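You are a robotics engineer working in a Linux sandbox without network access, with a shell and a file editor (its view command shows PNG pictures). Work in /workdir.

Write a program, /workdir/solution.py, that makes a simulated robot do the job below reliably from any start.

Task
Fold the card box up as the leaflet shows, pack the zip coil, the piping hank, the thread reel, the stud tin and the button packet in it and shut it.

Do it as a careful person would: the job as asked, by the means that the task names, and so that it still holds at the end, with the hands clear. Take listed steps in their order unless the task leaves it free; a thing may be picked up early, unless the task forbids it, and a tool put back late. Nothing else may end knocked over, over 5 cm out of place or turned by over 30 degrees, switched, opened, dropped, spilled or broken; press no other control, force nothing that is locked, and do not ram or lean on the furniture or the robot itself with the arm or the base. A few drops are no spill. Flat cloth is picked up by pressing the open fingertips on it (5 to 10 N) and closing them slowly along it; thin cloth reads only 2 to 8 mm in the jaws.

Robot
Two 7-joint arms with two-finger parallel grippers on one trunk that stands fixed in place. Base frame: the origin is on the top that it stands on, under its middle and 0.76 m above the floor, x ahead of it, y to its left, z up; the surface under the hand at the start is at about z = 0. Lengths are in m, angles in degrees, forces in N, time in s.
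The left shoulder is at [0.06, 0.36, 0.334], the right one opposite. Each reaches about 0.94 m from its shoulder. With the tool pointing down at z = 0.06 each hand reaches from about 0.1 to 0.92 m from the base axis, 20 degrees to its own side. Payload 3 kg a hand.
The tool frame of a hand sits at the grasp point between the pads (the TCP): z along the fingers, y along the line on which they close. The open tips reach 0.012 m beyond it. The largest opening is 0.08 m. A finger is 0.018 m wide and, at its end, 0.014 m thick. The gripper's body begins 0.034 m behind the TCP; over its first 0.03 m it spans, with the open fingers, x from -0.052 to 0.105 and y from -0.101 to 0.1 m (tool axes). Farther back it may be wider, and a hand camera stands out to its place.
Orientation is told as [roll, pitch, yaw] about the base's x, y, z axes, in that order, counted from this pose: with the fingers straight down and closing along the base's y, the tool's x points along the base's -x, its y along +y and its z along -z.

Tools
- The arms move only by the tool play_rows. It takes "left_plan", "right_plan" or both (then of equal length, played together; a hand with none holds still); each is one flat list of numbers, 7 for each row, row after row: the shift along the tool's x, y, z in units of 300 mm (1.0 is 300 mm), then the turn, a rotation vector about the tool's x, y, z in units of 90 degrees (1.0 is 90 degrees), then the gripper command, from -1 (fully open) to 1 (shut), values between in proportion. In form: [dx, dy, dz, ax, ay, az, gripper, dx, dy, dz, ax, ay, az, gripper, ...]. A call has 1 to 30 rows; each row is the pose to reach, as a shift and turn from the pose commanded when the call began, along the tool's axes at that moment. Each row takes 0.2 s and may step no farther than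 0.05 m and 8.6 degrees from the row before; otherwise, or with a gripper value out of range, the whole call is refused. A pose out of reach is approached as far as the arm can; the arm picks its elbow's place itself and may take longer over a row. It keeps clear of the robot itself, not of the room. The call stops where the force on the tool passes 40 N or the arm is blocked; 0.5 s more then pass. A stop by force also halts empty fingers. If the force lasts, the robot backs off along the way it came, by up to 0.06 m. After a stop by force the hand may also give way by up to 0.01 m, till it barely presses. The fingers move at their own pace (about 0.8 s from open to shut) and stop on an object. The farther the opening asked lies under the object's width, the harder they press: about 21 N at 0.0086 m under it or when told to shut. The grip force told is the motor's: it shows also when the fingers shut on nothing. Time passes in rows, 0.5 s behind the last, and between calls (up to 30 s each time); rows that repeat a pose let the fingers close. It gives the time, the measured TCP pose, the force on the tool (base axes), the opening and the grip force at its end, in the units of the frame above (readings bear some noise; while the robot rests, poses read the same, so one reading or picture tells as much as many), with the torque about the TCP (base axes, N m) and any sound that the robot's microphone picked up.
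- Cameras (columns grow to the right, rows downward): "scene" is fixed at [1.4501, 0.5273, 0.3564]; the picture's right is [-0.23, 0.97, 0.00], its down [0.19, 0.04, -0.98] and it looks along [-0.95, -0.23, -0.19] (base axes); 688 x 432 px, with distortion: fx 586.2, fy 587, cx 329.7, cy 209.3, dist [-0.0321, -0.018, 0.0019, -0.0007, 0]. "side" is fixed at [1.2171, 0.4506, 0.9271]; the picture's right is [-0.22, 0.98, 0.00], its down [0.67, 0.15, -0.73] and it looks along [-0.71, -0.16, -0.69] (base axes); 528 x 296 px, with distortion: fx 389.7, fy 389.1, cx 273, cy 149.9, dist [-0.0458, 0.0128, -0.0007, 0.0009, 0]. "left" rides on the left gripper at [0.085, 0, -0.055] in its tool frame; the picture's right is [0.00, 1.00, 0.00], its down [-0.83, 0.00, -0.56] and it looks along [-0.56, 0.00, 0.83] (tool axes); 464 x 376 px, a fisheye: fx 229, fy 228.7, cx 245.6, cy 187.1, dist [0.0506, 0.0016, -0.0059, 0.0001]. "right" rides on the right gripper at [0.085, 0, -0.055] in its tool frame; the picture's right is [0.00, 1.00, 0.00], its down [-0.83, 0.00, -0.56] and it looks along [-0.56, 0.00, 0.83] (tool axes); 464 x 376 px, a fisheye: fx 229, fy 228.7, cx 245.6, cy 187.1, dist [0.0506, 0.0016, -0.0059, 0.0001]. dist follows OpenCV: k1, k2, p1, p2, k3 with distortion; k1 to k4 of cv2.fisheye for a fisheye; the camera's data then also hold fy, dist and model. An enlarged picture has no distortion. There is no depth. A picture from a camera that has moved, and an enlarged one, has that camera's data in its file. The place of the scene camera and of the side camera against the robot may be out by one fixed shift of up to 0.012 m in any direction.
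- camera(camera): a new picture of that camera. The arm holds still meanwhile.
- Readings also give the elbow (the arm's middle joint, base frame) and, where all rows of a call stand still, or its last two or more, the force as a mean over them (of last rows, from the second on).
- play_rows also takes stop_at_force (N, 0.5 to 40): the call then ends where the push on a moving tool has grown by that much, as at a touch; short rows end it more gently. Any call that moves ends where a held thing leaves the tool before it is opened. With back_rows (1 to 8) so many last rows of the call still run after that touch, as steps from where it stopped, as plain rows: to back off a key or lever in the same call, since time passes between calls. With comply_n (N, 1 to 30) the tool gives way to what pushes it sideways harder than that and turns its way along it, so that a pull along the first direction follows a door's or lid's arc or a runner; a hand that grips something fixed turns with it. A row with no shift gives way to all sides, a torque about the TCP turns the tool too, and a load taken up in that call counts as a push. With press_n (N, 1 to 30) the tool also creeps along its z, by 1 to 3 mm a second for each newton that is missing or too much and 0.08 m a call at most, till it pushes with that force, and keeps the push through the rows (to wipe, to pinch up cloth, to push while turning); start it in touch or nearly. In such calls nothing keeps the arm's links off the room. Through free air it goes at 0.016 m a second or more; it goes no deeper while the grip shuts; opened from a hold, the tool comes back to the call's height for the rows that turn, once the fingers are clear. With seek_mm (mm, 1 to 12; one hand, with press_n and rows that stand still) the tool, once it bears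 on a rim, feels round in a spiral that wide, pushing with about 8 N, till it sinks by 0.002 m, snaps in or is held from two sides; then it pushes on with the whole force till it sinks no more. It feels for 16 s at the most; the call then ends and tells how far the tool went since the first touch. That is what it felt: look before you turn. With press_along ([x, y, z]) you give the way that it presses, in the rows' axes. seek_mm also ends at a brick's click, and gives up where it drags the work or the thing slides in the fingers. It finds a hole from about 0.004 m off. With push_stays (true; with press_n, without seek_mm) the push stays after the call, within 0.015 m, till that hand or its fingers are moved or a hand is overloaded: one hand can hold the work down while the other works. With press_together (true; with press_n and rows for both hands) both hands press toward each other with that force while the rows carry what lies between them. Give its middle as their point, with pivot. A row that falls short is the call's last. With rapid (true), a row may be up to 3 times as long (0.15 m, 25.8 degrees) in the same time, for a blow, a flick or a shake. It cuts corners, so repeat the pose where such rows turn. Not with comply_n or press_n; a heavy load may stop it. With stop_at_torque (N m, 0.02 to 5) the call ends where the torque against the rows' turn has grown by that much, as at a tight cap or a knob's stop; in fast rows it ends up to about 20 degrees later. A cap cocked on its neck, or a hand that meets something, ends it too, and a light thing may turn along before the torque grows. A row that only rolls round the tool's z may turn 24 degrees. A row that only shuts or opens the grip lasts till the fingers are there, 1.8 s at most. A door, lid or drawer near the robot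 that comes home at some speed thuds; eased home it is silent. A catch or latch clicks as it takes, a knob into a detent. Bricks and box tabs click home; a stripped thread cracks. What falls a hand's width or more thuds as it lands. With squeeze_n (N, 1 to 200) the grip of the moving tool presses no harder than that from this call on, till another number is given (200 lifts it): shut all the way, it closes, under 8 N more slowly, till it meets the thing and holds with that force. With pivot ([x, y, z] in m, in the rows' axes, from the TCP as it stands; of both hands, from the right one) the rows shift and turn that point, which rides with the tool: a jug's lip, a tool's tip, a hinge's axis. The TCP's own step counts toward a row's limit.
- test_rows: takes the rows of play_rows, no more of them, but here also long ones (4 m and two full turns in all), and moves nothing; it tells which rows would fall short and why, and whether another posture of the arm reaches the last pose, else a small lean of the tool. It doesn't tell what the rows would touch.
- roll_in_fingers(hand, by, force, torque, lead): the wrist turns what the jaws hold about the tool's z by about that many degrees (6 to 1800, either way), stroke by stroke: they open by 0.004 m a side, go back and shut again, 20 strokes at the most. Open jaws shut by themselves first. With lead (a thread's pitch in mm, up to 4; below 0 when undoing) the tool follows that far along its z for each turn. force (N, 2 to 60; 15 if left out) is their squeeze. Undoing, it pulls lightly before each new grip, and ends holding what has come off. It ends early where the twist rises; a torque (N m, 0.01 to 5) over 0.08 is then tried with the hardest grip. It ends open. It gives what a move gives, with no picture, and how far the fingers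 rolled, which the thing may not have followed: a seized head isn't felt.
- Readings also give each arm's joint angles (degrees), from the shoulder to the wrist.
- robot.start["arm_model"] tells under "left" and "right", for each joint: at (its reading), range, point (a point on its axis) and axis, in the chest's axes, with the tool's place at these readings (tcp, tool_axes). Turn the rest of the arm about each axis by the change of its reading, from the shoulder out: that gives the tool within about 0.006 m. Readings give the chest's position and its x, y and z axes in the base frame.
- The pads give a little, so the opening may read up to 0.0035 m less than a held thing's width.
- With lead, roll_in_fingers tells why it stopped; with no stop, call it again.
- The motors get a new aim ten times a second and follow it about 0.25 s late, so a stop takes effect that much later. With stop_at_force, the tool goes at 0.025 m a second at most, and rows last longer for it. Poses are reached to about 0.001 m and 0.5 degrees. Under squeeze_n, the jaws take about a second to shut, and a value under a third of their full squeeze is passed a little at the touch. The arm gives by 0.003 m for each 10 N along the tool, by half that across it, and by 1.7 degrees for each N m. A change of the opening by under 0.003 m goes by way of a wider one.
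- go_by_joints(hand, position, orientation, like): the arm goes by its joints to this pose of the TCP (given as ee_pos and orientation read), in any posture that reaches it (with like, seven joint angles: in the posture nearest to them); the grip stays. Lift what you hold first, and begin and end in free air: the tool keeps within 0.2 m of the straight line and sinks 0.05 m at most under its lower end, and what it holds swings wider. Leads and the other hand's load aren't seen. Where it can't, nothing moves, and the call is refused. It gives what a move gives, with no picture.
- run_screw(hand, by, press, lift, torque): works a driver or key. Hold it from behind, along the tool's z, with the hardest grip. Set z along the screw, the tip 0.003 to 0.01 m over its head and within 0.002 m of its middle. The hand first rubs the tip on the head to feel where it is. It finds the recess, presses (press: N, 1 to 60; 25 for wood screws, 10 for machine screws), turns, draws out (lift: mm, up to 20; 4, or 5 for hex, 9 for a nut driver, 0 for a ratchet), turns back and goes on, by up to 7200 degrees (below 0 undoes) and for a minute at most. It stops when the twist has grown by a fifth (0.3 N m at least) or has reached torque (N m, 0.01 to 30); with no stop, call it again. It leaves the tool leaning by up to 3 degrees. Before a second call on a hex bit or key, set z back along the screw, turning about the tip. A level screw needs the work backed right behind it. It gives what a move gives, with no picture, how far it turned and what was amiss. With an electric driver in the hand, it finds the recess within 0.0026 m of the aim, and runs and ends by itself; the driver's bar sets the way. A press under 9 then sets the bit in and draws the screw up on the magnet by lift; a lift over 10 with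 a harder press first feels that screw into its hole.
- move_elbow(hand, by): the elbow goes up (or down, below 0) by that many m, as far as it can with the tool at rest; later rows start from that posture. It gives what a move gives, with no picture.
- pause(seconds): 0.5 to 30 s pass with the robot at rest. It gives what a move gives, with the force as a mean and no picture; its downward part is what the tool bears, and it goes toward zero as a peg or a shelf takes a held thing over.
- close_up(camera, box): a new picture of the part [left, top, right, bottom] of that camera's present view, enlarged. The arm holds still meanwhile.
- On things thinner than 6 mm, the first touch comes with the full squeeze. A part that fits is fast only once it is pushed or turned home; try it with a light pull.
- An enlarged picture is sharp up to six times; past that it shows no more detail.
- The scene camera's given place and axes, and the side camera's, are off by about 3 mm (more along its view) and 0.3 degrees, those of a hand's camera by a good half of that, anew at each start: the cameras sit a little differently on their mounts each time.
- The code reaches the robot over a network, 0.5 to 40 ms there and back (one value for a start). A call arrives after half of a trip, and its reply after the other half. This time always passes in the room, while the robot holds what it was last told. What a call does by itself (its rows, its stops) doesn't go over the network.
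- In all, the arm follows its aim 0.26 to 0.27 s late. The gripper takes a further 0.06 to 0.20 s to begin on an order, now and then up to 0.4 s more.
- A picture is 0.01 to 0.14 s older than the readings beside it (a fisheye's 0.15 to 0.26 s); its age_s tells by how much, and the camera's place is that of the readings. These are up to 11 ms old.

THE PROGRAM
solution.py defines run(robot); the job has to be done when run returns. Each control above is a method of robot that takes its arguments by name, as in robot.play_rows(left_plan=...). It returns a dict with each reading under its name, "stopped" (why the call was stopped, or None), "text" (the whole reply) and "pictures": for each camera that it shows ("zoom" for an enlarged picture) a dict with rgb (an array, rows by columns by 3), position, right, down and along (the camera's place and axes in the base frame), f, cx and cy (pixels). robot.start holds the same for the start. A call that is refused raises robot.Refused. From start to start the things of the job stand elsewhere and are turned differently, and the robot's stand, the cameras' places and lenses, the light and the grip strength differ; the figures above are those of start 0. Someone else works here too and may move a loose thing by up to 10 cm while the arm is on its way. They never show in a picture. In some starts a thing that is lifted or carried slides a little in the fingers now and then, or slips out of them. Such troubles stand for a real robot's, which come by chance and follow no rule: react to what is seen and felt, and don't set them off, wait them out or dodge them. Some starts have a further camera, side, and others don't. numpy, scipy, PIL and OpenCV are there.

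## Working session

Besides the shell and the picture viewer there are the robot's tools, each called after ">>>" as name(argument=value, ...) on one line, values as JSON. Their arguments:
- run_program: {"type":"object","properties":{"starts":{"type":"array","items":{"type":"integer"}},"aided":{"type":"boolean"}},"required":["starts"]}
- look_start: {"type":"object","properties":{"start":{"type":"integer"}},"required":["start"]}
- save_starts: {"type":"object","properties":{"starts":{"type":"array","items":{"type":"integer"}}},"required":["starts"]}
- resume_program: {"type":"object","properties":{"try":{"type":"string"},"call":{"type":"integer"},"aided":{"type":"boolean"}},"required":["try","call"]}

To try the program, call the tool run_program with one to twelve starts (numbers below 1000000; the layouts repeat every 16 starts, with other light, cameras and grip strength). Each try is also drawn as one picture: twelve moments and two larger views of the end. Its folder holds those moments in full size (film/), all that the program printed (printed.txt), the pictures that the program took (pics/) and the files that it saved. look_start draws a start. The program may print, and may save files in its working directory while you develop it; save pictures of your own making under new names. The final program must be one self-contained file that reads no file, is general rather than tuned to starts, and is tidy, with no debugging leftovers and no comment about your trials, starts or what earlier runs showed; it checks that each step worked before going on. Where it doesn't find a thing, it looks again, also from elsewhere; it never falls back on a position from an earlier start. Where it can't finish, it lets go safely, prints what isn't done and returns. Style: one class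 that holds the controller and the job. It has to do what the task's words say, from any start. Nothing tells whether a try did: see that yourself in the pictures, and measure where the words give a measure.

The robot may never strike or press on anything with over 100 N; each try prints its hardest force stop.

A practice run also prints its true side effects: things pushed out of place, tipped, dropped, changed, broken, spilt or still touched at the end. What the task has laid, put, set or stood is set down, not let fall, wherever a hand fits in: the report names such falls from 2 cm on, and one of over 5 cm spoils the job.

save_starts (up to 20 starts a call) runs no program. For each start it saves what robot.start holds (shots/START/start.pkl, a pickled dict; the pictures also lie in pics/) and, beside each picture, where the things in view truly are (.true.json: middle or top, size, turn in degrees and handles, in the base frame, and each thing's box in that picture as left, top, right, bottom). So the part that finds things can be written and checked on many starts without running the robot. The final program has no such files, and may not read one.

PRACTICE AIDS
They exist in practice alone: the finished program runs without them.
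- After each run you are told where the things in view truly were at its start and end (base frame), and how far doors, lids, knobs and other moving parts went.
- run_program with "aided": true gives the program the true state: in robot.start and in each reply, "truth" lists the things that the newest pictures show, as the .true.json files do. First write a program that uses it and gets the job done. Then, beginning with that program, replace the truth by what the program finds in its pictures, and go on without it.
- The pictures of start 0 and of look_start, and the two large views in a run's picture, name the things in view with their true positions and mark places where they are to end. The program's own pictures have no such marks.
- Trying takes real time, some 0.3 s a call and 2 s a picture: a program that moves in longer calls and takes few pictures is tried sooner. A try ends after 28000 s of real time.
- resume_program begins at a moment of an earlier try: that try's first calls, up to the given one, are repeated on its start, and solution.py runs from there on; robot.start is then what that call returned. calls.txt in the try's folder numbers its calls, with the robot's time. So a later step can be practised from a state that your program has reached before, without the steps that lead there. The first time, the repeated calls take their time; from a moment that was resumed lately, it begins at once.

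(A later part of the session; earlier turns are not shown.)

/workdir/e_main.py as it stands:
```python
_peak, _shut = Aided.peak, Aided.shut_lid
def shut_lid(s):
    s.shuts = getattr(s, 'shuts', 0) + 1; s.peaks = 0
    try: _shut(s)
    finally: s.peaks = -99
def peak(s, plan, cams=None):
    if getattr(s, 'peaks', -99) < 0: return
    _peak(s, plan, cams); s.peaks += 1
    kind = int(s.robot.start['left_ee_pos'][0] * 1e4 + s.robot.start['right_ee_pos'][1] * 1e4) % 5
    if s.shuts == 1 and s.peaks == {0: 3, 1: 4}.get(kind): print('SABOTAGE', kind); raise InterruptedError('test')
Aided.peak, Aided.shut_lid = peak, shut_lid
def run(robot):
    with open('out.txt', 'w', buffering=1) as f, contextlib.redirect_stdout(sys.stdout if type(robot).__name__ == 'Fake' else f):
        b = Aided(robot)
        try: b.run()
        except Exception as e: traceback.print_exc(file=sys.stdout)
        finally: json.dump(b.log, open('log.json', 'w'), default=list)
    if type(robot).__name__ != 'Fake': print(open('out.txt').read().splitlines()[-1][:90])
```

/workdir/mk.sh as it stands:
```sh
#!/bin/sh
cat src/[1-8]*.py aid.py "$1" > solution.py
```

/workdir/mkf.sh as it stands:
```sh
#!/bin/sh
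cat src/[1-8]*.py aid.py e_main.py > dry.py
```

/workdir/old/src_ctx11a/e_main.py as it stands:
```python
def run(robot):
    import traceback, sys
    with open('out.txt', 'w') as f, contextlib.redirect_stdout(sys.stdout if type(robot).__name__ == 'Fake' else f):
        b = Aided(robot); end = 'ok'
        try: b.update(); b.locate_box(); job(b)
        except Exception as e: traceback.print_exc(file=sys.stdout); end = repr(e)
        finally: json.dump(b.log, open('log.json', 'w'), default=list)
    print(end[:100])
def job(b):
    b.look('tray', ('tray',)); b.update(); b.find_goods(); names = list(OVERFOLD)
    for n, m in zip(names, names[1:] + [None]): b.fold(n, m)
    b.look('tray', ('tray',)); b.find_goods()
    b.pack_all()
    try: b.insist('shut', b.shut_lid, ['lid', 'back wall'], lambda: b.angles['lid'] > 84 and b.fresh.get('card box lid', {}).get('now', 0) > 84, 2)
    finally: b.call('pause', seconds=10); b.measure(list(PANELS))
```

```bash
cd /workdir; python3 - <<'E'
s=open('e_main.py').read()
open('e_sab.py','w').write(s)
open('e_main.py','w').write(s[s.index('def run(robot)'):])
E
cat aid.py; cat src/4_motion.py
```

```text
import json, time, pickle, traceback, sys
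np.set_printoptions(suppress=True)
NAMES = {n: 'card box ' + n.replace('wing', 'lid wing').replace('tuck', 'lid flap') for n in PANELS}
class Aided(BoxPacker):
    def __init__(s, robot):
        s.T = {}; s.fresh = {}; s.pics = {}; s.n = 0; s.log = []; s.calls = 0; s.t0 = time.process_time(); super().__init__(robot); s.note(robot.start)
    def note(s, r):
        s.log.append({k: v for k, v in r.items() if k.startswith(('left_', 'right_')) or k == 'time'})
        tr = r.get('truth')
        for t in (tr['things'] if isinstance(tr, dict) else tr or []): s.T[t['name']] = t; s.fresh[t['name']] = t
        for l in r.get('text', '').split('\n'):
            if 'out of reach' in l or 'heard' in l and l != 'heard: click': print('!!', l[:170])
        if r.get('stopped') and 'changed by as much' not in r['stopped']: print('STOP #%d' % s.calls, r['stopped'][:85])
    def call(s, control, **k):
        if control not in ('camera', 'close_up'): s.fresh = {}; s.pics = {}
        s.calls += 1
        try: r = super().call(control, **k)
        except s.robot.Refused as e: print('REF', end=' '); s.log.append(dict(refused=k, now={h: s.readings[h+'_joint angles'] for h in HANDS}, text=str(e))); raise
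        s.note(r); s.log[-1]['call'] = control; s.log[-1]['like'] = k.get('like')
        if control in ('camera', 'close_up'): s.pics.update(r.get('pictures', {}))
        return r
    def truth(s):
        if 'card box' not in s.fresh: return s.place, {}
        b = s.T['card box']; yaw = b['yaw']-90; ref = s.place[2]
        A = {n: s.fresh[m]['now'] for n in PANELS for m in (NAMES[n],) if m in s.fresh and 'now' in s.fresh[m]}
        return np.array([*b['centre'][:2], (yaw-ref+180) % 360-180+ref]), A
    def save(s, tag, place=None, angles=None):
        s.n += 1
        pics = {k: dict(v, rgb=cv2.imencode('.png', v['rgb'])[1].tobytes()) for k, v in s.pics.items()}
        if pics: pickle.dump(dict(tag=tag, pics=pics, truth=s.fresh, place=s.place if place is None else place, angles=dict(angles or s.angles), mounts=s.mounts, play=s.mount_play, tints=s.tints, locked=s.locked, goods=s.goods, packed=s.packed, tray=s.tray, leaflet=s.leaflet, foot=s.leaflet_foot, edge=s.table_edge,
            readings={k: v for k, v in s.readings.items() if k.startswith(('left_', 'right_', 'time'))}), open('look%03d.pkl' % s.n, 'wb'))
    def state(s, A=None): return ' '.join('%s:%.0f' % (''.join(w[0] for w in n.split()).upper() if ' ' in n else n, a) for n, a in (A or s.angles).items() if abs(a) > 1)
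    def track(s, views, names=()):
        place, angles = s.place, dict(s.angles); ok = super().track(views, names); s.save('measure ' + ','.join(names), place, angles)
        P, A = s.truth(); bad = {n: a for n, a in A.items() if abs(a - s.angles[n]) > 5}; e = (s.place - P) * [1000, 1000, 1]
        if names or bad or not ok or np.abs(e).max() > 3.5 or place_span(place, s.place) > .006:
            print('   L%d #%d t=%.0f' % (s.n, s.calls, s.readings['time']), 'q%.2f' % s.quality[0], '' if ok else 'LOST', s.state() if names else '', s.place.round(3), 'moved %.0f' % (1000*place_span(place, s.place)), *(['ERR', e.round()] if np.abs(e).max() > 3.5 else []), *(['TRUE', s.state(bad) or bad] if bad else []), *(['UNSEEN', s.unseen] if s.unseen else []))
        return ok
    def find_thing(s, name, views, centre, spread):
        ok = super().find_thing(name, views, centre, spread); t = s.fresh.get(name)
        if spread < .1 or not ok: s.save('thing ' + name)
        e = 1000*norm(s.whereabouts(name)[:2] - t['centre'][:2]) if t and ok else -1
        if not ok or e > 3.5 or s.score < .45: print('   L%d' % s.n, name, ok, 'score %.2f err %.0f' % (s.score, e), 'packed' * (name in s.packed))
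        return ok
    def survey(s):
        super().survey(); s.save('survey'); t = s.T.get('notions tray', {})
        print('survey', s.place.round(3), s.truth()[0].round(3), 'q%.2f' % s.quality[0], 'edge %.3f' % s.table_edge, 'tray', s.tray[1].round(3), t.get('centre'), 'leaf', s.leaflet[1].round(3), 'cpu=%.0f' % (time.process_time()-s.t0))
    def peak(s, plan, cams=None):
        h = plan['hand']; F = place_frame(s.place)[0].T
        for c in cams or (h, 'scene'): s.picture(c, placed(card_rim(s.angles), s.place[None])[0])
        s.save('peak'); P, A = s.truth()
        print('   L%d peak F' % s.n, (F@s.force(h)).round(1), 'H', (F@s.force(OTHER[h])).round(1), 'w', s.readings[h+'_grip_width'], s.state(A) if A else '', (P - s.place).round(3))
    def take(s, hand, *a, **k):
        w = super().take(hand, *a, **k)
        if w > .03 and w < .07 or w < .001: print('   grip', w)
        return w
    def stage(s, *a, **k):
        p = super().stage(*a, **k); ori = lambda R: Rotation.from_matrix(R@DOWN).as_euler('xyz', degrees=True).round()
        print('  #%d %s works, clear %.3f' % (s.calls, p['hand'], p['clear']), ori(p['work']['poses'][1][1]), *(('hold', p['hold']['poses'][1][0].round(3), ori(p['hold']['poses'][1][1])) if p['hold'] else ())); return p
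    def slide_box(s, way): print('  slide', way[0].round(3), '->', way[-1].round(3), 'room %.3f' % s.room_for_box(way, card_rim(s.angles)).min(), 'cpu=%.0f' % (time.process_time()-s.t0)); super().slide_box(way)
# -------------------------------------------------------------------------------------------------------- controller

LATTICE = np.stack(np.meshgrid(np.arange(0.12, 0.47, 0.015), np.arange(0.07, 0.54, 0.015), np.arange(-186, 241, 6),
                               indexing="ij"), -1)


class BoxPacker:
    """The controller and the job. A stopped move raises InterruptedError, a step that can't be done RuntimeError."""

    def __init__(self, robot):
        self.robot = robot
        self.readings = dict(robot.start)
        self.aim = {hand: self.pose(hand) for hand in HANDS}
        self.opening = {hand: min(self.readings[f"{hand}_grip_width"], 0.08) for hand in HANDS}
        self.taken = {hand: self.joints(hand) for hand in HANDS}
        self.random = np.random.default_rng(0)
        self.busy, self.gripping, self.shunned, self.heard = [], {}, [], ""
        self.place, self.locked, self.rolls = None, False, 0
        self.angles = dict.fromkeys(PANELS, 0.0)
        self.leaflet = self.leaflet_foot = self.tray = np.eye(3), -9 * X, np.zeros(3), np.zeros(3)
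        self.tray_place, self.table_edge = None, np.inf
        self.goods, self.packed, self.unseen = {}, {}, set()
        self.mounts, self.mount_play, self.tints = np.zeros((len(CAMERAS), 6)), MOUNT_PLAY, np.zeros((len(CAMERAS), 4), np.float32)

    # ------------------------------------------------------------------------------------------ readings and moves

    def call(self, control, **arguments):
        reply = getattr(self.robot, control)(**arguments)
        self.readings.update(reply)
        self.heard += "".join(line for line in reply["text"].splitlines() if line.startswith("heard"))
        return reply

    def pose(self, hand):
        rotation = Rotation.from_euler("xyz", self.readings[f"{hand}_orientation"], degrees=True).as_matrix() @ DOWN
        return np.array(self.readings[f"{hand}_ee_pos"]), rotation

    def joints(self, hand):
        return np.radians(SIGNS[hand] * self.readings[f"{hand}_joint angles"] + OFFSETS)

    def force(self, hand):
        return np.array(self.readings[f"{hand}_force"])

    def on_table(self, point, rotation=np.eye(3)):
        """A pose given in the box's frame, in the base frame."""
        frame, origin = place_frame(self.place)
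        return origin + frame @ point, frame @ rotation

    def play(self, hand, rows, **options):
        """Plays rows of (point, rotation, opening). Card may slip from the jaws unheeded unless they have taken it."""
        while rows:
            origin, axes = self.aim[hand]
            part = list(itertools.takewhile(lambda row: np.trace(axes.T @ row[1]) > -0.9, rows[:30]))
            plan = [np.r_[axes.T @ (p - origin) / 0.3, Rotation.from_matrix(axes.T @ r).as_rotvec() / (np.pi / 2), 1 - w / 0.04]
                    for p, r, w in part]
            reply = self.call("play_rows", **{f"{hand}_plan": np.concatenate(plan).tolist()}, **options)
            stop = reply["stopped"] or ("out of reach" if "out of reach" in reply["text"] else "")
            self.aim[hand], self.opening[hand], rows = part[-1][:2], part[-1][2], rows[len(part):]
            if stop:
                self.aim.update({h: self.pose(h) for h in HANDS if h == hand or "force" in stop or "left the tool" in stop})
                self.shunned += [(hand, self.taken[hand])] * (stop == "out of reach")
                slip = re.search(r"row (\d+).*left the tool", stop)
                if not slip or hand in self.gripping:
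                    raise InterruptedError(stop)
                rows = part[max(int(slip[1]) - 2, 0):] + rows

    def move(self, hand, *stops, step=0.04, **options):
        """Goes straight from stop to stop; each is a point or a dict of `point`, `rotation`, `opening`, `step`."""
        (point, rotation), opening, rows = self.aim[hand], self.opening[hand], []
        for stop in stops:
            stop = stop if isinstance(stop, dict) else dict(point=stop)
            goal, facing, opening = stop.get("point", point), stop.get("rotation", rotation), stop.get("opening", opening)
            spin = Rotation.from_matrix(rotation.T @ facing).as_rotvec()
            count = max(1, int(np.ceil(max(norm(goal - point) / stop.get("step", step), np.degrees(norm(spin)) / 8))))
            rows += [(point + (goal - point) * k, rotation @ Rotation.from_rotvec(spin * k).as_matrix(), opening)
                     for k in np.arange(1, count + 1) / count]
            point, rotation = goal, facing
        self.play(hand, rows, **options)

    def grip(self, hand, opening, rows=4, **options):
        self.play(hand, [(*self.aim[hand], opening)] * rows, **options)

    def push(self, hand, way, newtons, step, ease=False):
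        """Creeps along a way until the hand pushes with that force, or back if it may ease; tells whether it does."""
        for _ in range(6):
            missing = newtons + self.force(hand) @ way
            if ease and missing < -3:
                self.move(hand, self.aim[hand][0] + way * missing / 4000, step=step)
                return True
            if missing < 1.5 + 0.04 * newtons:
                return True
            self.move(hand, self.aim[hand][0] + way * np.clip(missing / 3000, 0.001, 0.0035), step=step)
        return False

    def take(self, hand, rows=5, squeeze=200):
        """Shuts the jaws and gives the width of what they hold."""
        self.gripping[hand] = 0.08
        self.grip(hand, 0, rows, squeeze_n=squeeze)
        self.gripping[hand] = np.clip(self.readings[f"{hand}_grip_width"] + 0.009, 0.03, 0.08)
        return self.readings[f"{hand}_grip_width"]

    def release(self, hand):
        if hand in self.gripping:
            self.grip(hand, self.gripping[hand], 3, squeeze_n=200)
            del self.gripping[hand]

    def let_go(self):
        """Opens what grips and lifts the hands that are at work, the one that came last first."""
        while self.busy:
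            hand = self.busy.pop()
            for aside in (0, 0, 0.02, 0.04):
                with contextlib.suppress(InterruptedError):
                    self.release(hand)
                    point = self.pose(hand)[0]
                    point += aside * unit((point - FOOT[OTHER[hand]]) * [1, 1, 0])
                    self.move(hand, dict(point=point + Z * 0.003, step=0.004), above(point))
                    break

    # -------------------------------------------------------------------------------------------------- clearances

    def room_for_spheres(self, centres, radii):
        """Clearance of spheres on a forearm or hand from the leaflet, the tray, the robot's pole and its feet."""
        x, y, z = np.moveaxis(centres, -1, 0)
        room = np.minimum(block_distance(centres, self.leaflet) - 0.01, block_distance(centres, self.tray))
        room = np.minimum(room, np.hypot(x + 0.11 * z, y) - np.interp(z, [0.16, 0.17, 0.38, 0.45], [0.075, 0.04, 0.04, 0.065]))
        to_foot = np.sqrt((x - FOOT["left"][0]) ** 2 + (np.abs(y) - FOOT["left"][1]) ** 2 + np.maximum(z - 0.12, 0) ** 2)
        walls = np.minimum(np.minimum(x + 0.21, 0.85 - x), np.minimum(y + 0.53, 0.85 - y))
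        return (np.minimum(np.minimum(room, to_foot - 0.107), walls) - radii).min(-1)

    def room_for_arm(self, hand, spheres, blocks):
        """Clearance of an arm from the room, both shoulders and the tall parts of the box."""
        links = ARM & ~PALM
        room = np.minimum(self.room_for_spheres(spheres[..., ARM, :], RADII[ARM]), (spheres[..., links, 2] - RADII[links]).min(-1) - 0.07)
        room = np.minimum(room, sphere_gap(spheres[..., WRIST, :], RADII[WRIST], spheres[..., SHOULDER, :], RADII[SHOULDER]) + 0.006)
        shoulder = FOOT[OTHER[hand]] + np.outer((0.17, 0.25, 0.333), Z)
        room = np.minimum(room, sphere_gap(spheres[..., ARM, :], RADII[ARM], shoulder, np.full(3, 0.06)))
        for block in blocks:
            room = np.minimum(room, (block_distance(spheres[..., links, :], block) - RADII[links]).min(-1))
        return room

    @staticmethod
    def card_blocks(place, states, least_height=0.0):
        frame, origin = place_frame(place)
        return [(frame @ r, origin + frame @ s, low, high) for state in states for r, s, low, high in raised_blocks(state).values()
                if s[2] + np.maximum(r[2] * low, r[2] * high).sum() > least_height]

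    def overhang(self, places, rim):
        """How far the box's weight lies beyond a safe line inside the table's left edge."""
        s = np.sin(np.radians(places[..., 2]))
        weight = np.maximum(-0.04 * s, -0.08 * s) if rim[:, 0].min() < -0.25 else np.maximum(0.035, -0.07 * s)
        return places[..., 1] + weight + 0.035 - self.table_edge

    def supported(self, job, places):
        """Whether the spots of the box on which a job presses lie on the table."""
        spots = places[..., 1:2] + np.array(job.get("pressed", (0,))) * np.sin(np.radians(places[..., 2:]))
        return (spots < self.table_edge - 0.003).all(-1) | ("pressed" not in job)

    def room_for_box(self, places, rim, leeway=0.0):
        """Clearance of the card's rim at the places. What lies flat passes under the robot's foot and pole."""
        yaw = np.radians(places[..., 2:])
        c, s = np.cos(yaw), np.sin(yaw)
        x, y = places[..., :1] + c * rim[:, 0] - s * rim[:, 1], places[..., 1:2] + s * rim[:, 0] + c * rim[:, 1]
        ground = np.stack([x, y, 0 * x], -1)
        room = np.minimum(block_distance(ground, self.leaflet_foot), block_distance(ground + np.outer(rim[:, 2], Z), self.tray))
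        up = rim[:, 2] > 0.008
        behind, aside = FOOT["left"][0] - x[..., up], y[..., up] - FOOT["left"][1]
        to_foot = np.hypot(behind - np.clip(behind, 0, 0.1), aside + 0.004) - 0.094
        room[..., up] = np.minimum(room[..., up], np.minimum(to_foot, np.hypot(x[..., up], y[..., up]) - 0.055))
< truncated lines 229-334 >
...ock in blocks:
            room = np.minimum(room, (block_distance(centres, block) - radii).min(-1) - 0.01)
        return room

    def wish(self, hand, joints, target):
        """A posture worth trying next: the hand shifted, the arm parked, or something on the way to the target."""
        kind, noise = self.random.integers(6), self.random.normal(0, 1, 7)
        if kind < 2:
            tool = joint_frames(hand, joints[None])[:, 7]
            joints = follow(hand, joints[None], tool[:, :3, 3] + 0.08 * noise[:3] + 0.1 * kind * Z, tool[:, :3, :3])[0][0]
        elif kind == 2:
            joints = np.r_[PARKED[hand][self.random.integers(len(PARKED[hand]))][:6], (joints[6] + target[6]) / 2]
        else:
            joints = joints + (target - joints) * self.random.uniform(0, 1.2) + 0.2 * (kind - 3) * noise
        return np.clip(joints, LIMITS[hand][0] + 0.1, LIMITS[hand][1] - 0.1)

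    def route(self, goal, direct):
        """Pairs of postures that lead to a goal with one arm moving at a time, found by growing a tree from either end."""
        ends, blocks = np.array([[self.joints(hand) for hand in HANDS], goal]), self.card_blocks(self.place, [self.angles])
        rooms = np.array([[self.room_in_passing(HANDS[i], end[i:i + 1], blocks, end[1 - i])[0] for i in (0, 1)] for end in ends])

        def advance(pair, i, posture):
            line = np.linspace(pair[i], posture, int(np.abs(posture - pair[i]).max() / 0.06) + 2)
            need = (rooms[:, i] + 0.03 * np.abs(line[:, None] - ends[:, i]).max(2)).min(1) - 0.003
            free = self.room_in_passing(HANDS[i], line, blocks, pair[1 - i]) > np.minimum(need, 0.012)
            moved = pair.copy()
            moved[i] = line[-1 if free.all() else max(free.argmin() - 2, 0)]
            return moved

        def join(a, b):
            for i in (0, 1):
                middle = advance(a, i, b[i])
                if (middle[i] == b[i]).all() and (advance(middle, 1 - i, b[1 - i]) == b).all():
                    return [middle, b]
            return None

        trees, path = [[[end]] for end in ends], [*ends] if direct and join(*ends) else None
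        for attempt in range(1200 * (rooms[1].min() > -0.01)):
            if path:
                break
            grown, met, i = trees[attempt % 2], trees[1 - attempt % 2], self.random.integers(2)
            branch = grown[int(len(grown) * self.random.uniform() ** 0.6)] if attempt % 10 > 1 else grown[0]
            node = advance(branch[-1], i, self.wish(HANDS[i], branch[-1][i], met[0][0][i]))
            if np.abs(node - branch[-1]).max() > 0.15 and abs(node[i, 1]) > 0.1:
                grown.append(branch + [node])
                for nearest in [min(met, key=lambda b: np.abs(b[-1] - node).sum()), met[self.random.integers(len(met))]]:
                    if not path and join(*(node, nearest[-1])[::-1 if attempt % 2 else 1]):
                        path = (grown[-1] + nearest[::-1])[::-1 if attempt % 2 else 1]
        route, at = path and [path[0]], 0
        while path and at < len(path) - 1:
            for k in range(len(path) - 1 if direct or at else 1, at, -1):
                steps = join(path[at], path[k])
                if steps:
                    break
            route, at = route + (steps or [path[k]]), k
        return route

    @staticmethod
    def legs(hand, start, goal):
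        """Splits a move by joints so that the tool keeps near a straight line in each leg."""
        for count in itertools.count(1):
            track = joint_frames(hand, np.linspace(start, goal, 8 * count + 1))[:, 7, :3, 3]
            parts = [track[8 * i:8 * i + 9] for i in range(count)]
            if all(norm(p - np.linspace(p[0], p[-1], 9)).max() < 0.12 and p[:, 2].min() > p[[0, -1], 2].min() - 0.03 for p in parts):
                break
        choices = [[start + (goal - start) * (i + d) / count for d in (0, -0.15, 0.15, -0.3, 0.3)] for i in range(1, count)]
        return [next((q for q in c if abs(q[1]) > 0.1), c[0]) for c in choices] + [goal]

    def travel(self, hand, start, goal):
        """Moves one arm by its joints and tells whether it kept to the way."""
        for posture in self.legs(hand, start, goal):
            tool = joint_frames(hand, posture)[7]
            try:
                reply = self.call("go_by_joints", hand=hand, position=tool[:3, 3].tolist(),
                                  orientation=Rotation.from_matrix(tool[:3, :3] @ DOWN).as_euler("xyz", degrees=True).tolist(),
                                  like=(SIGNS[hand] * (np.degrees(posture) - OFFSETS)).tolist())
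            except self.robot.Refused:
                return False
            self.aim[hand] = self.pose(hand) if reply["stopped"] else (tool[:3, 3], tool[:3, :3])
            if reply["stopped"] or np.abs(self.joints(hand) - posture).max() > 0.25:
                return False
        return True

    def take_postures(self, goals):
        """Brings both arms to their postures; where one refuses or strays, a new route is found from there."""
        self.taken = goals
        for attempt in range(4):
            route = self.route([goals[hand] for hand in HANDS], attempt == 0)
            if route is None:
                break
            if all(self.travel(hand, a[i], b[i]) for a, b in zip(route, route[1:]) for i, hand in enumerate(HANDS)
                   if np.abs(b[i] - a[i]).max() > 0.01):
                return True
        self.shunned += list(goals.items())
        return False

    def hover(self, hands, spot, height, yaws=range(0, 360, 30)):
        """Brings one of the hands to look down on a spot of the table; gives that hand, or None."""
        shifts = [np.zeros(3)] + [turn(Z, a) @ X * r for a in range(0, 360, 60) for r in (0.06, 0.12)]
        options = [option([(np.r_[spot[:2], height - 0.03] + shift, turn(Z, yaw) @ DOWN)],
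                          -0.1 * norm(shift) - 0.1 * max(shift @ turn(Z, yaw)[:, 0], 0)) for yaw in yaws for shift in shifts]
        plan = self.plan_alone(options, 0.08, hands)
        return plan["hand"] if plan and self.take_postures(plan["postures"]) else None

    # --------------------------------------------------------------------------------------------- placing the box

    def box_ways(self):
        """The cost of sliding the box to each place of the lattice, and a function that gives the way there."""
        rim, nodes = card_rim(self.angles), LATTICE.reshape(-1, 3)
        leeway = max(self.overhang(self.place, rim) + 0.006, 0)
        room = np.concatenate([self.room_for_box(part, rim, leeway) for part in np.array_split(nodes, 20)])
        least = min(self.room_for_box(self.place, rim, leeway) - 0.004, 0.002)
        toll = np.where(room > least, 1 + 300 * np.maximum(0.012 - room, 0), np.inf)
        grid, links = np.arange(len(nodes)).reshape(LATTICE.shape[:3]), []
        for step in [s for s in itertools.product((-1, 0, 1), repeat=3) if s > (0, 0, 0)]:
            a, b = (grid[tuple(slice(max(k * d, 0), n + min(k * d, 0)) for d, n in zip(step, grid.shape))].ravel() for k in (1, -1))
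            cost = place_span(nodes[a], nodes[b]) * (toll[a] + toll[b]) / 2
            links.append(np.c_[a, b, cost][np.isfinite(cost)])
        near = np.flatnonzero((place_span(nodes, self.place) < 0.03) & np.isfinite(toll))
        links.append(np.c_[np.full(len(near), len(nodes)), near, (place_span(nodes[near], self.place) + 1e-6) * toll[near]])
        a, b, cost = np.vstack(links).T
        graph = sparse.csr_matrix((cost, (a.astype(int), b.astype(int))), shape=(len(nodes) + 1,) * 2)
        costs, previous = dijkstra(graph, directed=False, indices=len(nodes), return_predecessors=True)

        def way_to(node):
            way = []
            while node != len(nodes):
                way, node = [nodes[node]] + way, previous[node]
            way, kept = np.array([self.place] + way), [0]
            rooms = np.minimum(self.room_for_box(way, rim, leeway), 0.011) - 0.001
            while kept[-1] < len(way) - 1:
                at = kept[-1]
                kept.append(next(k for k in range(len(way) - 1, at, -1) if k == at + 1 or (
                    self.room_for_box(place_line(way[at], way[k], 0.012), rim, leeway) > np.interp(
                        np.linspace(at, k, len(place_line(way[at], way[k], 0.012))), np.arange(len(way)), rooms)).all()))
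            return np.vstack([way[:1]] + [place_line(way[a], way[b], 0.03)[1:] for a, b in zip(kept, kept[1:])])

        return costs[:-1], way_to

    def ease(self, job, places):
        """A quick guess at how well the arms can do a job at the places."""
        pairs = [(work, hold) for work, hold in job["pairs"] if work["options"] and (hold is None or hold["options"])]
        if not pairs:
            return np.zeros(len(places))
        work, hold = pairs[len(pairs) // 2]
        spots = [b["points"][:, 1:, :2].mean(0) for b in (work, hold or work)]
        yaw = np.radians(places[:, 2:])
        spots = [np.stack([places[:, :1] + np.cos(yaw) * s[:, 0] - np.sin(yaw) * s[:, 1],
                           places[:, 1:2] + np.sin(yaw) * s[:, 0] + np.cos(yaw) * s[:, 1], 0 * yaw * s[:, 0]], -1) for s in spots]
        to_foot = [norm(s - FOOT["left"]).min(1) for s in spots]
        free = sum(np.minimum(block_distance(s, self.leaflet_foot).min(1), 0.1) for s in spots)
        leftwards = (spots[0].mean(1) - spots[1].mean(1)) @ (0.5, 0.85, 0)
        return 0.5 * free + np.max([np.minimum(to_foot[a], 0.32) + np.minimum(to_foot[1 - a], 0.22) + 0.25 * s * leftwards
                                    for a, s in ((0, 1), (1, -1))], 0)

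    def find_place(self, job, rim, ahead):
        """The way to a place where the job, and if possible the jobs ahead, can be done with room to spare."""
        costs, way_to = self.box_ways()
        low, high = job.get("yaws", (-999, 999))
        places = LATTICE.reshape(-1, 3)
        nodes = np.flatnonzero(np.isfinite(costs) & (places[:, 2] > low) & (places[:, 2] < high) & self.supported(job, places + 0.004 * Y))
        room = np.concatenate([self.room_for_box(part, rim) for part in np.array_split(places[nodes], 20)])
        nodes, room = nodes[room > 0.007], room[room > 0.007]
        places = places[nodes]
        promise = self.ease(job, places) + sum(0.5 * self.ease(j, places) for j in ahead) + np.minimum(room, 0.025) - 0.12 * costs[nodes]
        best, best_worth = None, 0.0
        for attempt in range(min(90, len(places))):
            i = promise.argmax()
            span = place_span(places, places[i])
            promise -= np.where(span < 0.03, 1, 0.02 * np.exp(-span / 0.08))
            plan = self.plan_job(job, places[i])
            worth = plan and min(plan["clear"], room[i], 0.012) * (1 + sum(
                j.get("yaws", (-999,))[0] < places[i, 2] and self.plan_job(j, places[i]) is not None for j in ahead))
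            if plan and worth > best_worth:
                best, best_worth = nodes[i], worth
            if best_worth >= np.interp(attempt, [0, 12, 30, 60], [0.011 * (1 + len(ahead)), 0.011, 0.008, 0.004]):
                break
        return None if best is None else way_to(best)

    def slide_box(self, way):
        """Slides the box along a way, in as many grips as that takes."""
        for _ in range(4):
            grips = grip_options(self.angles)
            for count in sorted({len(way), 2 * len(way) // 3 + 1, len(way) // 3 + 1, 3, 2} & set(range(2, len(way) + 1)))[::-1]:
                frames = [place_frame(place) for place in way[:count]]
                plan = self.plan_alone([option([(o + f @ g["pose"][0], f @ g["pose"][1]) for f, o in frames], g["merit"], grip=g)
                                        for g in grips], 0.04)
                if plan:
                    break
            else:
                break
            if not self.take_postures(plan["postures"]):
                continue
            if not self.confirm_place():
                break
            with contextlib.suppress(InterruptedError):
                self.drag(plan["hand"], plan["work"]["grip"], way[1:count])
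            self.let_go()
            self.measure()
            if count == len(way) or place_span(self.place, way[count - 1]) > 0.03:
                break
            way = np.vstack([self.place, way[count:]])

    def drag(self, hand, grip, places):
        point, rotation = self.on_table(*grip["pose"])
        self.busy.append(hand)
        self.move(hand, dict(point=above(point), rotation=rotation, opening=grip["width"]), squeeze_n=200)
        if "floor" in grip["panels"]:
            self.move(hand, point + Z * 0.012, dict(point=point + Z * 0.001, step=0.004), dict(point=point - Z * 0.002, step=0.001))
            self.push(hand, -Z, 6, 0.001)
            self.gripping[hand] = 0.08
            self.grip(hand, SLOT_SPAN - 0.008, 6, squeeze_n=12)
            held = abs(self.readings[f"{hand}_grip_width"] - SLOT_SPAN) < 0.003
        else:
            self.move(hand, point, step=0.02)
            held = self.take(hand, squeeze=15) > 0.001
        if held and len(places):
            sunk = self.aim[hand][0] - point
            try:
                self.move(hand, *[dict(point=o + f @ grip["pose"][0] + sunk, rotation=f @ grip["pose"][1])
                                  for f, o in map(place_frame, places)], step=0.008 if "floor" in grip["panels"] else 0.014)
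            finally:
                point, rotation = self.pose(hand)
                frame = rotation @ grip["pose"][1].T
                yaw = np.degrees(np.arctan2(frame[1, 0], frame[0, 0]))
                self.place = np.r_[(point - frame @ grip["pose"][0])[:2], (yaw - places[-1, 2] + 180) % 360 - 180 + places[-1, 2]]

    def stage(self, make_job, ahead=(), arms=True):
        """Brings the box and both arms to where a job can be done, and gives the plan for it."""
        for attempt in range(8):
            job = make_job()
            rim = np.unique(np.vstack([card_rim(state) for state in job["states"] + [self.angles]]).round(4), axis=0)
            low, high = job.get("yaws", (-999, 999))
            fits = self.room_for_box(self.place, rim) > 0.001 and low - 10 < self.place[2] < high + 10
            plan = self.plan_job(job, self.place) if fits else None
            if plan is None or plan["clear"] < (0.005 if attempt == 0 else 0.001):
                way = self.find_place(job, rim, [make() for make in ahead] if attempt == 0 else [])
                if way is None and plan is None:
                    break
                if way is not None:
                    self.slide_box(way)
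                    if place_span(self.place, way[0]) > 0.003:
                        continue
            if plan and (not arms or self.take_postures(plan["postures"]) and self.confirm_place()):
                return plan
        raise RuntimeError("no place was found at which both hands reach the box")
```

```bash
cd /workdir; cat src/5_look.py; tail -n1 w/f/*.txt
```

```text
    # ----------------------------------------------------------------------------------------------------- looking

    def obstructions(self, things):
        """Spheres round the robot and, if asked, round tray and goods: centres and radii."""
        parts = [(self.tray[1] + TRAY_RIM @ self.tray[0].T - 0.007 * Z, [0.009] * len(TRAY_RIM))] * things
        parts += [(np.r_[self.whereabouts(name)[:2], 0.016][None], [0.034]) for name in {**self.goods, **self.packed} if things]
        for hand in HANDS:
            parts += [(arm_spheres(hand, self.joints(hand)), RADII),
                      (tip_spheres(*self.pose(hand), self.readings[f"{hand}_grip_width"]), [0.015, 0.018] * 2),
                      (FOOT[hand] + [(0, 0, 0.01), (-0.07, 0, 0.01), (0, 0, 0.09), (-0.06, 0, 0.08)], [0.095, 0.1, 0.08, 0.085])]
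        return map(np.concatenate, zip(*parts))

    def picture(self, camera, around):
        """A new picture; that of the scene camera is enlarged round the given points, or whole if there are none."""
        if camera in HANDS:
            return self.call("camera", camera=camera)["pictures"][camera]
        scene = mounted(self.robot.start["pictures"]["scene"], self.mounts[0])
        size = scene["rgb"].shape[1::-1]
        pixels = np.array([(0, 0), size]) if around is None else project(scene, around)
        box = np.r_[np.clip(pixels.min(0) - 20, 0, np.subtract(size, 60)), np.clip(pixels.max(0) + 20, 60, size)]
        return self.call("close_up", camera="scene", box=box.round().astype(int).tolist())["pictures"]["zoom"]

    def view(self, camera, around=None, things=True):
        i = CAMERAS.index(camera)
        view = mounted(dict(self.picture(camera, around), camera=camera, tint=self.tints[i]), self.mounts[i])
        shades = colours(cv2.GaussianBlur(view["rgb"].astype(np.float32), (0, 0), 0.7))
        return dict(view, maps=np.dstack([shades, free_range(view, *self.obstructions(things))]).astype(np.float32))

    def whereabouts(self, name):
        """A thing's place on the table. That of a packed thing is kept in the box's frame."""
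        if name in self.goods:
            return self.goods[name]
        return np.r_[self.on_table(self.packed[name] * [1, 1, 0])[0][:2], self.packed[name][2] + self.place[2]]

    def box_views(self, cameras=CAMERAS):
        return [self.view(camera, placed(card_rim(self.angles), self.place[None])[0]) for camera in cameras]

    def doubts(self, names):
        """By how many degrees each panel may have turned; the named ones have just been worked on."""
        fast = SPRUNG["inner wall"] if self.locked else ()
        loose = [name for name in ORDER[1:] if abs(self.angles[name]) > 3 or name == "lid" and self.angles["back wall"] > 3]
        jutting = [name for name in EARS if self.angles[PANELS[name][0]] > 50 > self.angles[name]]
        return np.array([0.3 if name in fast else 35 if name in names else 15 if name in jutting else 5 if name in loose else
                         1 if name in ("front wall", "back wall", "lid") else 0.3 for name in ORDER[1:]])

    def track(self, views, names=()):
        """Finds the box and the angles of its panels in the views; tells whether they bear it out."""
        doubts = np.r_[0.005, 0.005, 3, self.doubts(names)]
        guesses = [self.angles] + [{**self.angles, **dict(zip(lineage(name), guess))} for name in names for guess in GUESSES.get(name, ())]

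        def match(place, angles):
            return match_card(views, np.r_[place, [angles[name] for name in ORDER[1:]]], doubts, self.mounts, self.mount_play)

        def best(matches):
            return max(matches, key=lambda found: found[3][1] - 0.3 * found[3][0])

        found = best(match(self.place, angles) for angles in guesses)
        for spread, doubtful in (((0.04, 0.04, 20), 0.48), ((0.13, 0.13, 60), 0.48), ((0.22, 0.22, 100), 0.4)):
            if found[3][1] < doubtful * found[3][0]:
                found = best([found] + [match(search(functools.partial(overlap, views, card_surface(angles)), self.place, spread, 3000)[0], angles)
                                        for angles in guesses])
        state, mounts, covariance, (seen, borne) = found
        self.quality = borne / max(seen, 1), seen, borne, np.sqrt(covariance.diagonal())
        if borne < max(0.4 * seen, 15):
            return False
        self.mounts, self.mount_play = mounts, covariance[len(state):, len(state):] + MOUNT_PLAY / 5000
        self.place, self.unseen = state[:3], [name for name in names if covariance.diagonal()[ORDER.index(name) + 2] > 25 and name not in (*CHAINS["front wall"], "tuck")]
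        self.angles.update({name: angle for name, angle, doubt in zip(ORDER[1:], state[3:].tolist(), doubts[3:]) if doubt > 1})
        return True

    def measure(self, names=(), cameras=CAMERAS):
        """Finds the box anew after the named panels were worked on. Where a doubt is left, a free hand looks from above."""
        names = [*names, *(name for name in EARS if PANELS[name][0] in names and not self.angles["front wall"] > 20)]
        names += ["lid", "tuck"] * ("back wall" in names) + [name for wall in CHAINS if wall in names for name in CHAINS[wall] if name not in names]
        found = self.track(self.box_views(cameras), names)
        for attempt in range(3):
            if found and (self.busy or attempt or not self.unseen):
                return
            if self.busy:
                raise InterruptedError("the box is out of sight")
            if not found and self.angles["back wall"] > 10 and "back wall" not in names:
                return self.measure([*names, "back wall"])
            self.hover(HANDS[attempt % 2:], self.on_table(-0.05 * X)[0], 0.24 + 0.04 * attempt)
            found = self.track(self.box_views(), names) or found
        if not found:
            raise RuntimeError("the box was lost from sight")

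    def confirm_place(self):
        """Whether the box still lies as it did when the arms were planned."""
        place, angles = self.place, dict(self.angles)
        self.measure()
        return place_span(place, self.place) < 0.006 and all(abs(angles[name] - self.angles[name]) < 15 for name in angles)

    def learn_tint(self, view):
        points = placed(grid_points(np.linspace(-0.05, 0.05, 9), np.linspace(-0.06, 0.06, 9), CARD), self.place[None])[0]
        values = sample(view, project(view, points))
        shown = values[:, 3] > norm(points - view["origin"])
        view["tint"][:3] += np.median(values[shown, :3], 0) if shown.sum() > 8 else 0

    def find_leaflet(self, views):
        place, score = seek(views, LEAFLET, (0.35, 0, 180), (0.25, 0.25, 70), 2000)
        frame, origin = place_frame(place)
        self.leaflet = frame @ turn(X, 60), origin, np.array([-0.21, 0, -0.004]), np.array([0.21, 0.305, 0.004])
        self.leaflet_foot = frame, origin, np.array([-0.21, 0, -1]), np.array([0.21, 0.19, 1])
        return score > 0.1

    def find_blank(self):
        """Finds blank, leaflet and table's edge, and learns from the blank's known outline how the cameras sit."""
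        scene, views = self.view("scene"), []
        scene["tint"][:3] = np.median(scene["maps"][..., :3], (0, 1)) - ROOM_TINT
        self.place = seek([scene], BLANK, (0.3, 0.2, 0), (0.25, 0.3, 180), 1500)[0]
        self.learn_tint(scene)
        self.find_leaflet([scene])
        for hand, yaws in (("left", (-30, 0, 30)), ("left", range(90, 271, 30)), ("right", range(0, 360, 30))):
            self.hover((hand,), self.on_table(-0.05 * X)[0], 0.27, yaws)
            views += self.box_views((hand, "scene"))
            self.learn_tint(views[-2])
            if hand == "left":
                self.place = seek(views[::2], BLANK, self.place, (0.1, 0.1, 180), 300)[0]
                self.find_leaflet([scene, *views[::2]])
        doubts = np.r_[0.02, 0.02, 5, np.full(len(ORDER) - 1, 0.01)]
        state, self.mounts, covariance, (seen, borne) = fit_card(views, np.r_[self.place, 0 * doubts[3:]], doubts, 0 * self.mounts, MOUNT_PLAY,
                                                                 (0.012, 0.012, 0.008, 0.005, 0.003, 0.002, 0.0015, 0.0015))
        self.place, self.mount_play = state[:3], 4 * covariance[len(state):, len(state):]
        self.quality = borne / max(seen, 1), seen, borne
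        edge, score = seek(views[:4:2], TABLE_EDGE, (0.35, self.place[1] + 0.3, 0), (0, 0.25, 0))
        self.table_edge = edge[1] + 0.004
        return borne > 0.4 * seen and score > 0.04 and self.find_leaflet([mounted(scene, self.mounts[0]), *views[::2]])

    def find_thing(self, name, views, centre, spread):
        """Looks for a thing within that distance of the centre, notes it as packed or loose, and tells whether it is there."""
        place, score = seek(views, LOOKS[name], np.r_[centre[:2], 0], (spread, spread, 90 * bool(GOODS[name][1])), 300 + int(2e5 * spread ** 2))
        self.score = score
        if score < (0.34 if spread < 0.03 else 0.55 if len(views) == 1 else 0.42):
            return False
        spot = np.r_[(place - self.place)[:2] @ turn(Z, self.place[2])[:2, :2], place[2] - self.place[2]]
        inside = abs(spot[0]) < 0.07 and abs(spot[1]) < 0.085
        (self.goods if inside else self.packed).pop(name, None)
        (self.packed if inside else self.goods)[name] = spot if inside else place
        return True

    def look_over(self, names, spot, height):
        """Looks for the things round a spot of the table; gives the views and the things that they don't show."""
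        self.hover(("left",), spot, height)
        around = placed(frame_points(0.17, 0.17, 0.02, 0.3), spot[None])[0]
        views = [self.view(camera, around, False) for camera in ("left", "scene")]
        return views, [name for name in names if not any(self.find_thing(name, views[:count], spot, 0.2) for count in (2, 1))]

    def find_goods(self, names):
        """Looks for the things from above the tray, and for those that are missing from elsewhere; gives the tray's views."""
        tray, box = self.tray[1], place_frame(self.place)[1]
        views, names = self.look_over(names, tray, 0.22)
        spots = [(self.whereabouts(name) * [1, 1, 0], 0.17) for name in names] + [(box, 0.22), (tray, 0.16), ((tray + box) / 2, 0.3)]
        while names and spots:
            names = self.look_over(names, *spots.pop(0))[1]
        if names:
            raise RuntimeError(f"the {names[0]} wasn't found")
        return views

    def set_tray(self, place):
        self.tray_place = place
        self.tray = *place_frame(place), np.array([-0.08, -0.135, -0.05]), np.array([0.08, 0.135, 0.033])

    def find_tray(self, views, guess):
        self.set_tray(search(functools.partial(rim_contrast, views), guess, (0.02, 0.02, 4), 6000)[0])

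    def survey(self):
        for _ in range(3):
            if self.find_blank():
                break
        else:
            raise RuntimeError("the blank and the leaflet weren't found")
        scene = self.view("scene")
        coil = seek([scene], LOOKS["zip coil"], (0.5, 0.2, 0), (0.3, 0.4, 0), 12000)[0]
        self.goods = {name: seek([scene], LOOKS[name], coil, (0.22, 0.22, 90 * bool(GOODS[name][1])), 8000)[0] for name in GOODS}
        self.set_tray(np.mean(list(self.goods.values()), 0) * [1, 1, 0])
        views = self.find_goods(GOODS)
        self.find_tray(views, np.r_[np.mean([self.whereabouts(name) for name in GOODS], 0)[:2], self.whereabouts("piping hank")[2] + 90])
==> w/f/0.txt <==
fold the left wing

==> w/f/1.txt <==
fold the left wing
```

```bash
cd /workdir; ./mk.sh e_main.py; sleep 100; tail -n1 w/f/*.txt; nproc; cat w/f/0.txt | tail -40
```

```text
==> w/f/0.txt <==
The box is folded, packed and shut.

==> w/f/1.txt <==
The box is folded, packed and shut.

==> w/f/2.txt <==
The box is folded, packed and shut.

==> w/f/3.txt <==
The box is folded, packed and shut.

==> w/f/4.txt <==
The box is folded, packed and shut.

==> w/f/5.txt <==
  #297 left works, clear 0.018 [  0.   0. 180.]

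==> w/f/7.txt <==
shut the lid
2
   top 0.0673 [ 0.  -0.2 -0.2]
22 12 3 4 7 9    t=359 cpu=11 [   0.285    0.325 -120.   ]
fold the tuck
  slide [   0.285    0.325 -120.   ] -> [ 0.36   0.385 72.   ] room 0.009 cpu=14
  #172 right works, clear 0.004 [  0.   0. 180.] hold [-0.162 -0.05   0.018] [  0. -20. 180.]
   crack 0.2
   t=417 cpu=16 [ 0.36   0.385 72.   ]
fold the left wing
  slide [ 0.36   0.385 72.   ] -> [ 0.345  0.31  84.   ] room 0.007 cpu=23
  #192 left works, clear 0.001 [  0.   0. 180.] hold [-0.219  0.052  0.021] [  15.  -19. -140.]
   crack -0.2
   t=463 cpu=24 [ 0.345  0.31  84.   ]
fold the right wing
  #209 right works, clear 0.007 [ -8.   0. -90.] hold [-0.249 -0.028  0.021] [ 15. -19.  85.]
   crack -0.0
   t=509 cpu=25 [ 0.345  0.31  84.   ]
fold the back wall
  #224 right works, clear 0.005 [-2.  5. -0.] hold [ 0.015 -0.102  0.043] [  0. -30. 180.]
   t=537 cpu=26 [ 0.345  0.31  84.   ]
pack the thread reel
  #239 left works, clear 0.018 [-10.  14. 178.]
pack the stud tin
  #250 left works, clear 0.016 [-20.  13. 175.]
pack the button packet
  #262 left works, clear 0.018 [-19.   0. 180.]
pack the zip coil
  #273 left works, clear 0.018 [  0.   0. 180.]
pack the piping hank
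  #284 left works, clear 0.018 [  0.   0. 180.]
shut the lid
  slide [ 0.345  0.31  84.   ] -> [  0.315   0.31  240.   ] room 0.010 cpu=29
  #313 left works, clear 0.013 [ 0.  0. 90.] hold [0.152 0.    0.026] [  0.   0. -90.]
   tuck 72 [-0.2  0.3 -0.5] [ 0.  -0.2 -0.2]
   tuck 77 [-0.2  0.3 -0.5] [ 0.  -0.2 -0.2]
   tuck 81 [-0.2  0.3 -0.5] [ 0.  -0.2 -0.2]
   tuck 84 [-0.2  0.3 -0.5] [ 0.  -0.2 -0.2]
   tuck 86 [-0.2  0.3 -0.5] [ 0.  -0.2 -0.2]
   tuck 88 [-0.2  0.3 -0.5] [ 0.  -0.2 -0.2]
   t=715 cpu=29 [  0.315   0.31  240.   ]
The box is folded, packed and shut.
```

```bash
cd /workdir; tail -qn1 w/f/*.txt; ls shots/6/pics; cat fake6.py | head -30; ls w/six; 
```

```text
The box is folded, packed and shut.
The box is folded, packed and shut.
The box is folded, packed and shut.
The box is folded, packed and shut.
The box is folded, packed and shut.
The box is folded, packed and shut.
The box is folded, packed and shut.
fold the right back ear
fold the left back ear
000_left.json
000_left.png
000_left.true.json
000_right.json
000_right.png
000_right.true.json
000_scene.json
000_scene.png
000_scene.true.json
000_side.json
000_side.png
000_side.true.json
"""python3 fake.py N : dry-runs solution.py (kinematics only)"""
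import pickle,json,glob,sys,time,numpy as np
import dry6 as S
from dry6 import Rotation as Rot
def o2R(o): return Rot.from_euler('xyz',o,degrees=True).as_matrix()@S.DOWN
class Fake:
    class Refused(Exception): pass
    def __init__(s,i):
        s.start=pickle.load(open(f'shots/{i}/start.pkl','rb')); T={}
        for f in glob.glob(f'shots/{i}/pics/*.true.json'):
            for t in json.load(open(f))['things']: T[t['name']]=t
        s.start['truth']=list(T.values()); s.st={k:v for k,v in s.start.items() if k not in ('truth','pictures')}; s.st['stopped']=None; s.st['text']=''; s.n=0
    def go_by_joints(s,hand,position,orientation,like=None):
        s.st['time']+=1.2+np.abs(np.array(like)-s.st[hand+'_joint angles']).max()/45
        s.st.update({hand+'_ee_pos':position,hand+'_orientation':orientation,hand+'_joint angles':like}); return dict(s.st)
    def play_rows(s,**k):
        for h in S.HANDS:
            if h+'_plan' not in k: continue
            rows=np.array(k[h+'_plan']).reshape(-1,7); assert 0<len(rows)<=30 and np.isfinite(rows).all() and np.abs(rows[:,6]).max()<=1
            d=np.diff(np.vstack([np.zeros(7),rows]),axis=0); assert np.linalg.norm(d[:,:3],axis=1).max()*.3<=.05 and np.linalg.norm(d[:,3:6],axis=1).max()*90<=8.6,'step too long'
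            p=np.array(s.st[h+'_ee_pos']); R=o2R(s.st[h+'_orientation']); q=np.radians(S.SIGNS[h]*s.st[h+'_joint angles']+S.OFFSETS)[None]
            for r in rows:
                P=p+R@r[:3]*.3; Q=R@Rot.from_rotvec(r[3:6]*np.pi/2).as_matrix(); q,e=S.follow(h,q,P[None],Q[None])
            if e>.002 or (q<S.LIMITS[h][0]).any() or (q>S.LIMITS[h][1]).any(): print('FAKE out of reach',h,e,np.degrees(q).round())
            w=(1-rows[-1,6])*.04; w=.074 if abs(w-.066)<1e-6 else max(w,.009 if k.get('squeeze_n')==24 else .003)
            s.st.update({h+'_ee_pos':P.tolist(),h+'_orientation':Rot.from_matrix(Q@S.DOWN).as_euler('xyz',degrees=True).tolist(),h+'_joint angles':S.SIGNS[h]*(np.degrees(q[0])-S.OFFSETS),h+'_grip_width':w})
        s.st['time']+=len(rows)*.2+.5; return dict(s.st,text='heard: click')
    def camera(s,**k): return dict(s.st)
    close_up=pause=camera
A=S.Aided
0.03_-0.03_l.txt
0.03_-0.03_r.txt
0.03_0.03_l.txt
0.03_0.03_r.txt
0.042_0_l.txt
0.042_0_r.txt
0.06_-0.06_l.txt
0.06_-0.06_r.txt
0.06_-0.12_l.txt
0.06_-0.12_r.txt
0.06_-0.2_l.txt
0.06_-0.2_r.txt
0.06_0.06_l.txt
0.06_0.06_r.txt
0.08_0_l.txt
0.08_0_r.txt
0_-0.042_l.txt
0_-0.042_r.txt
0_0.042_l.txt
0_0.042_r.txt
0_0_l.txt
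0_0_r.txt
```

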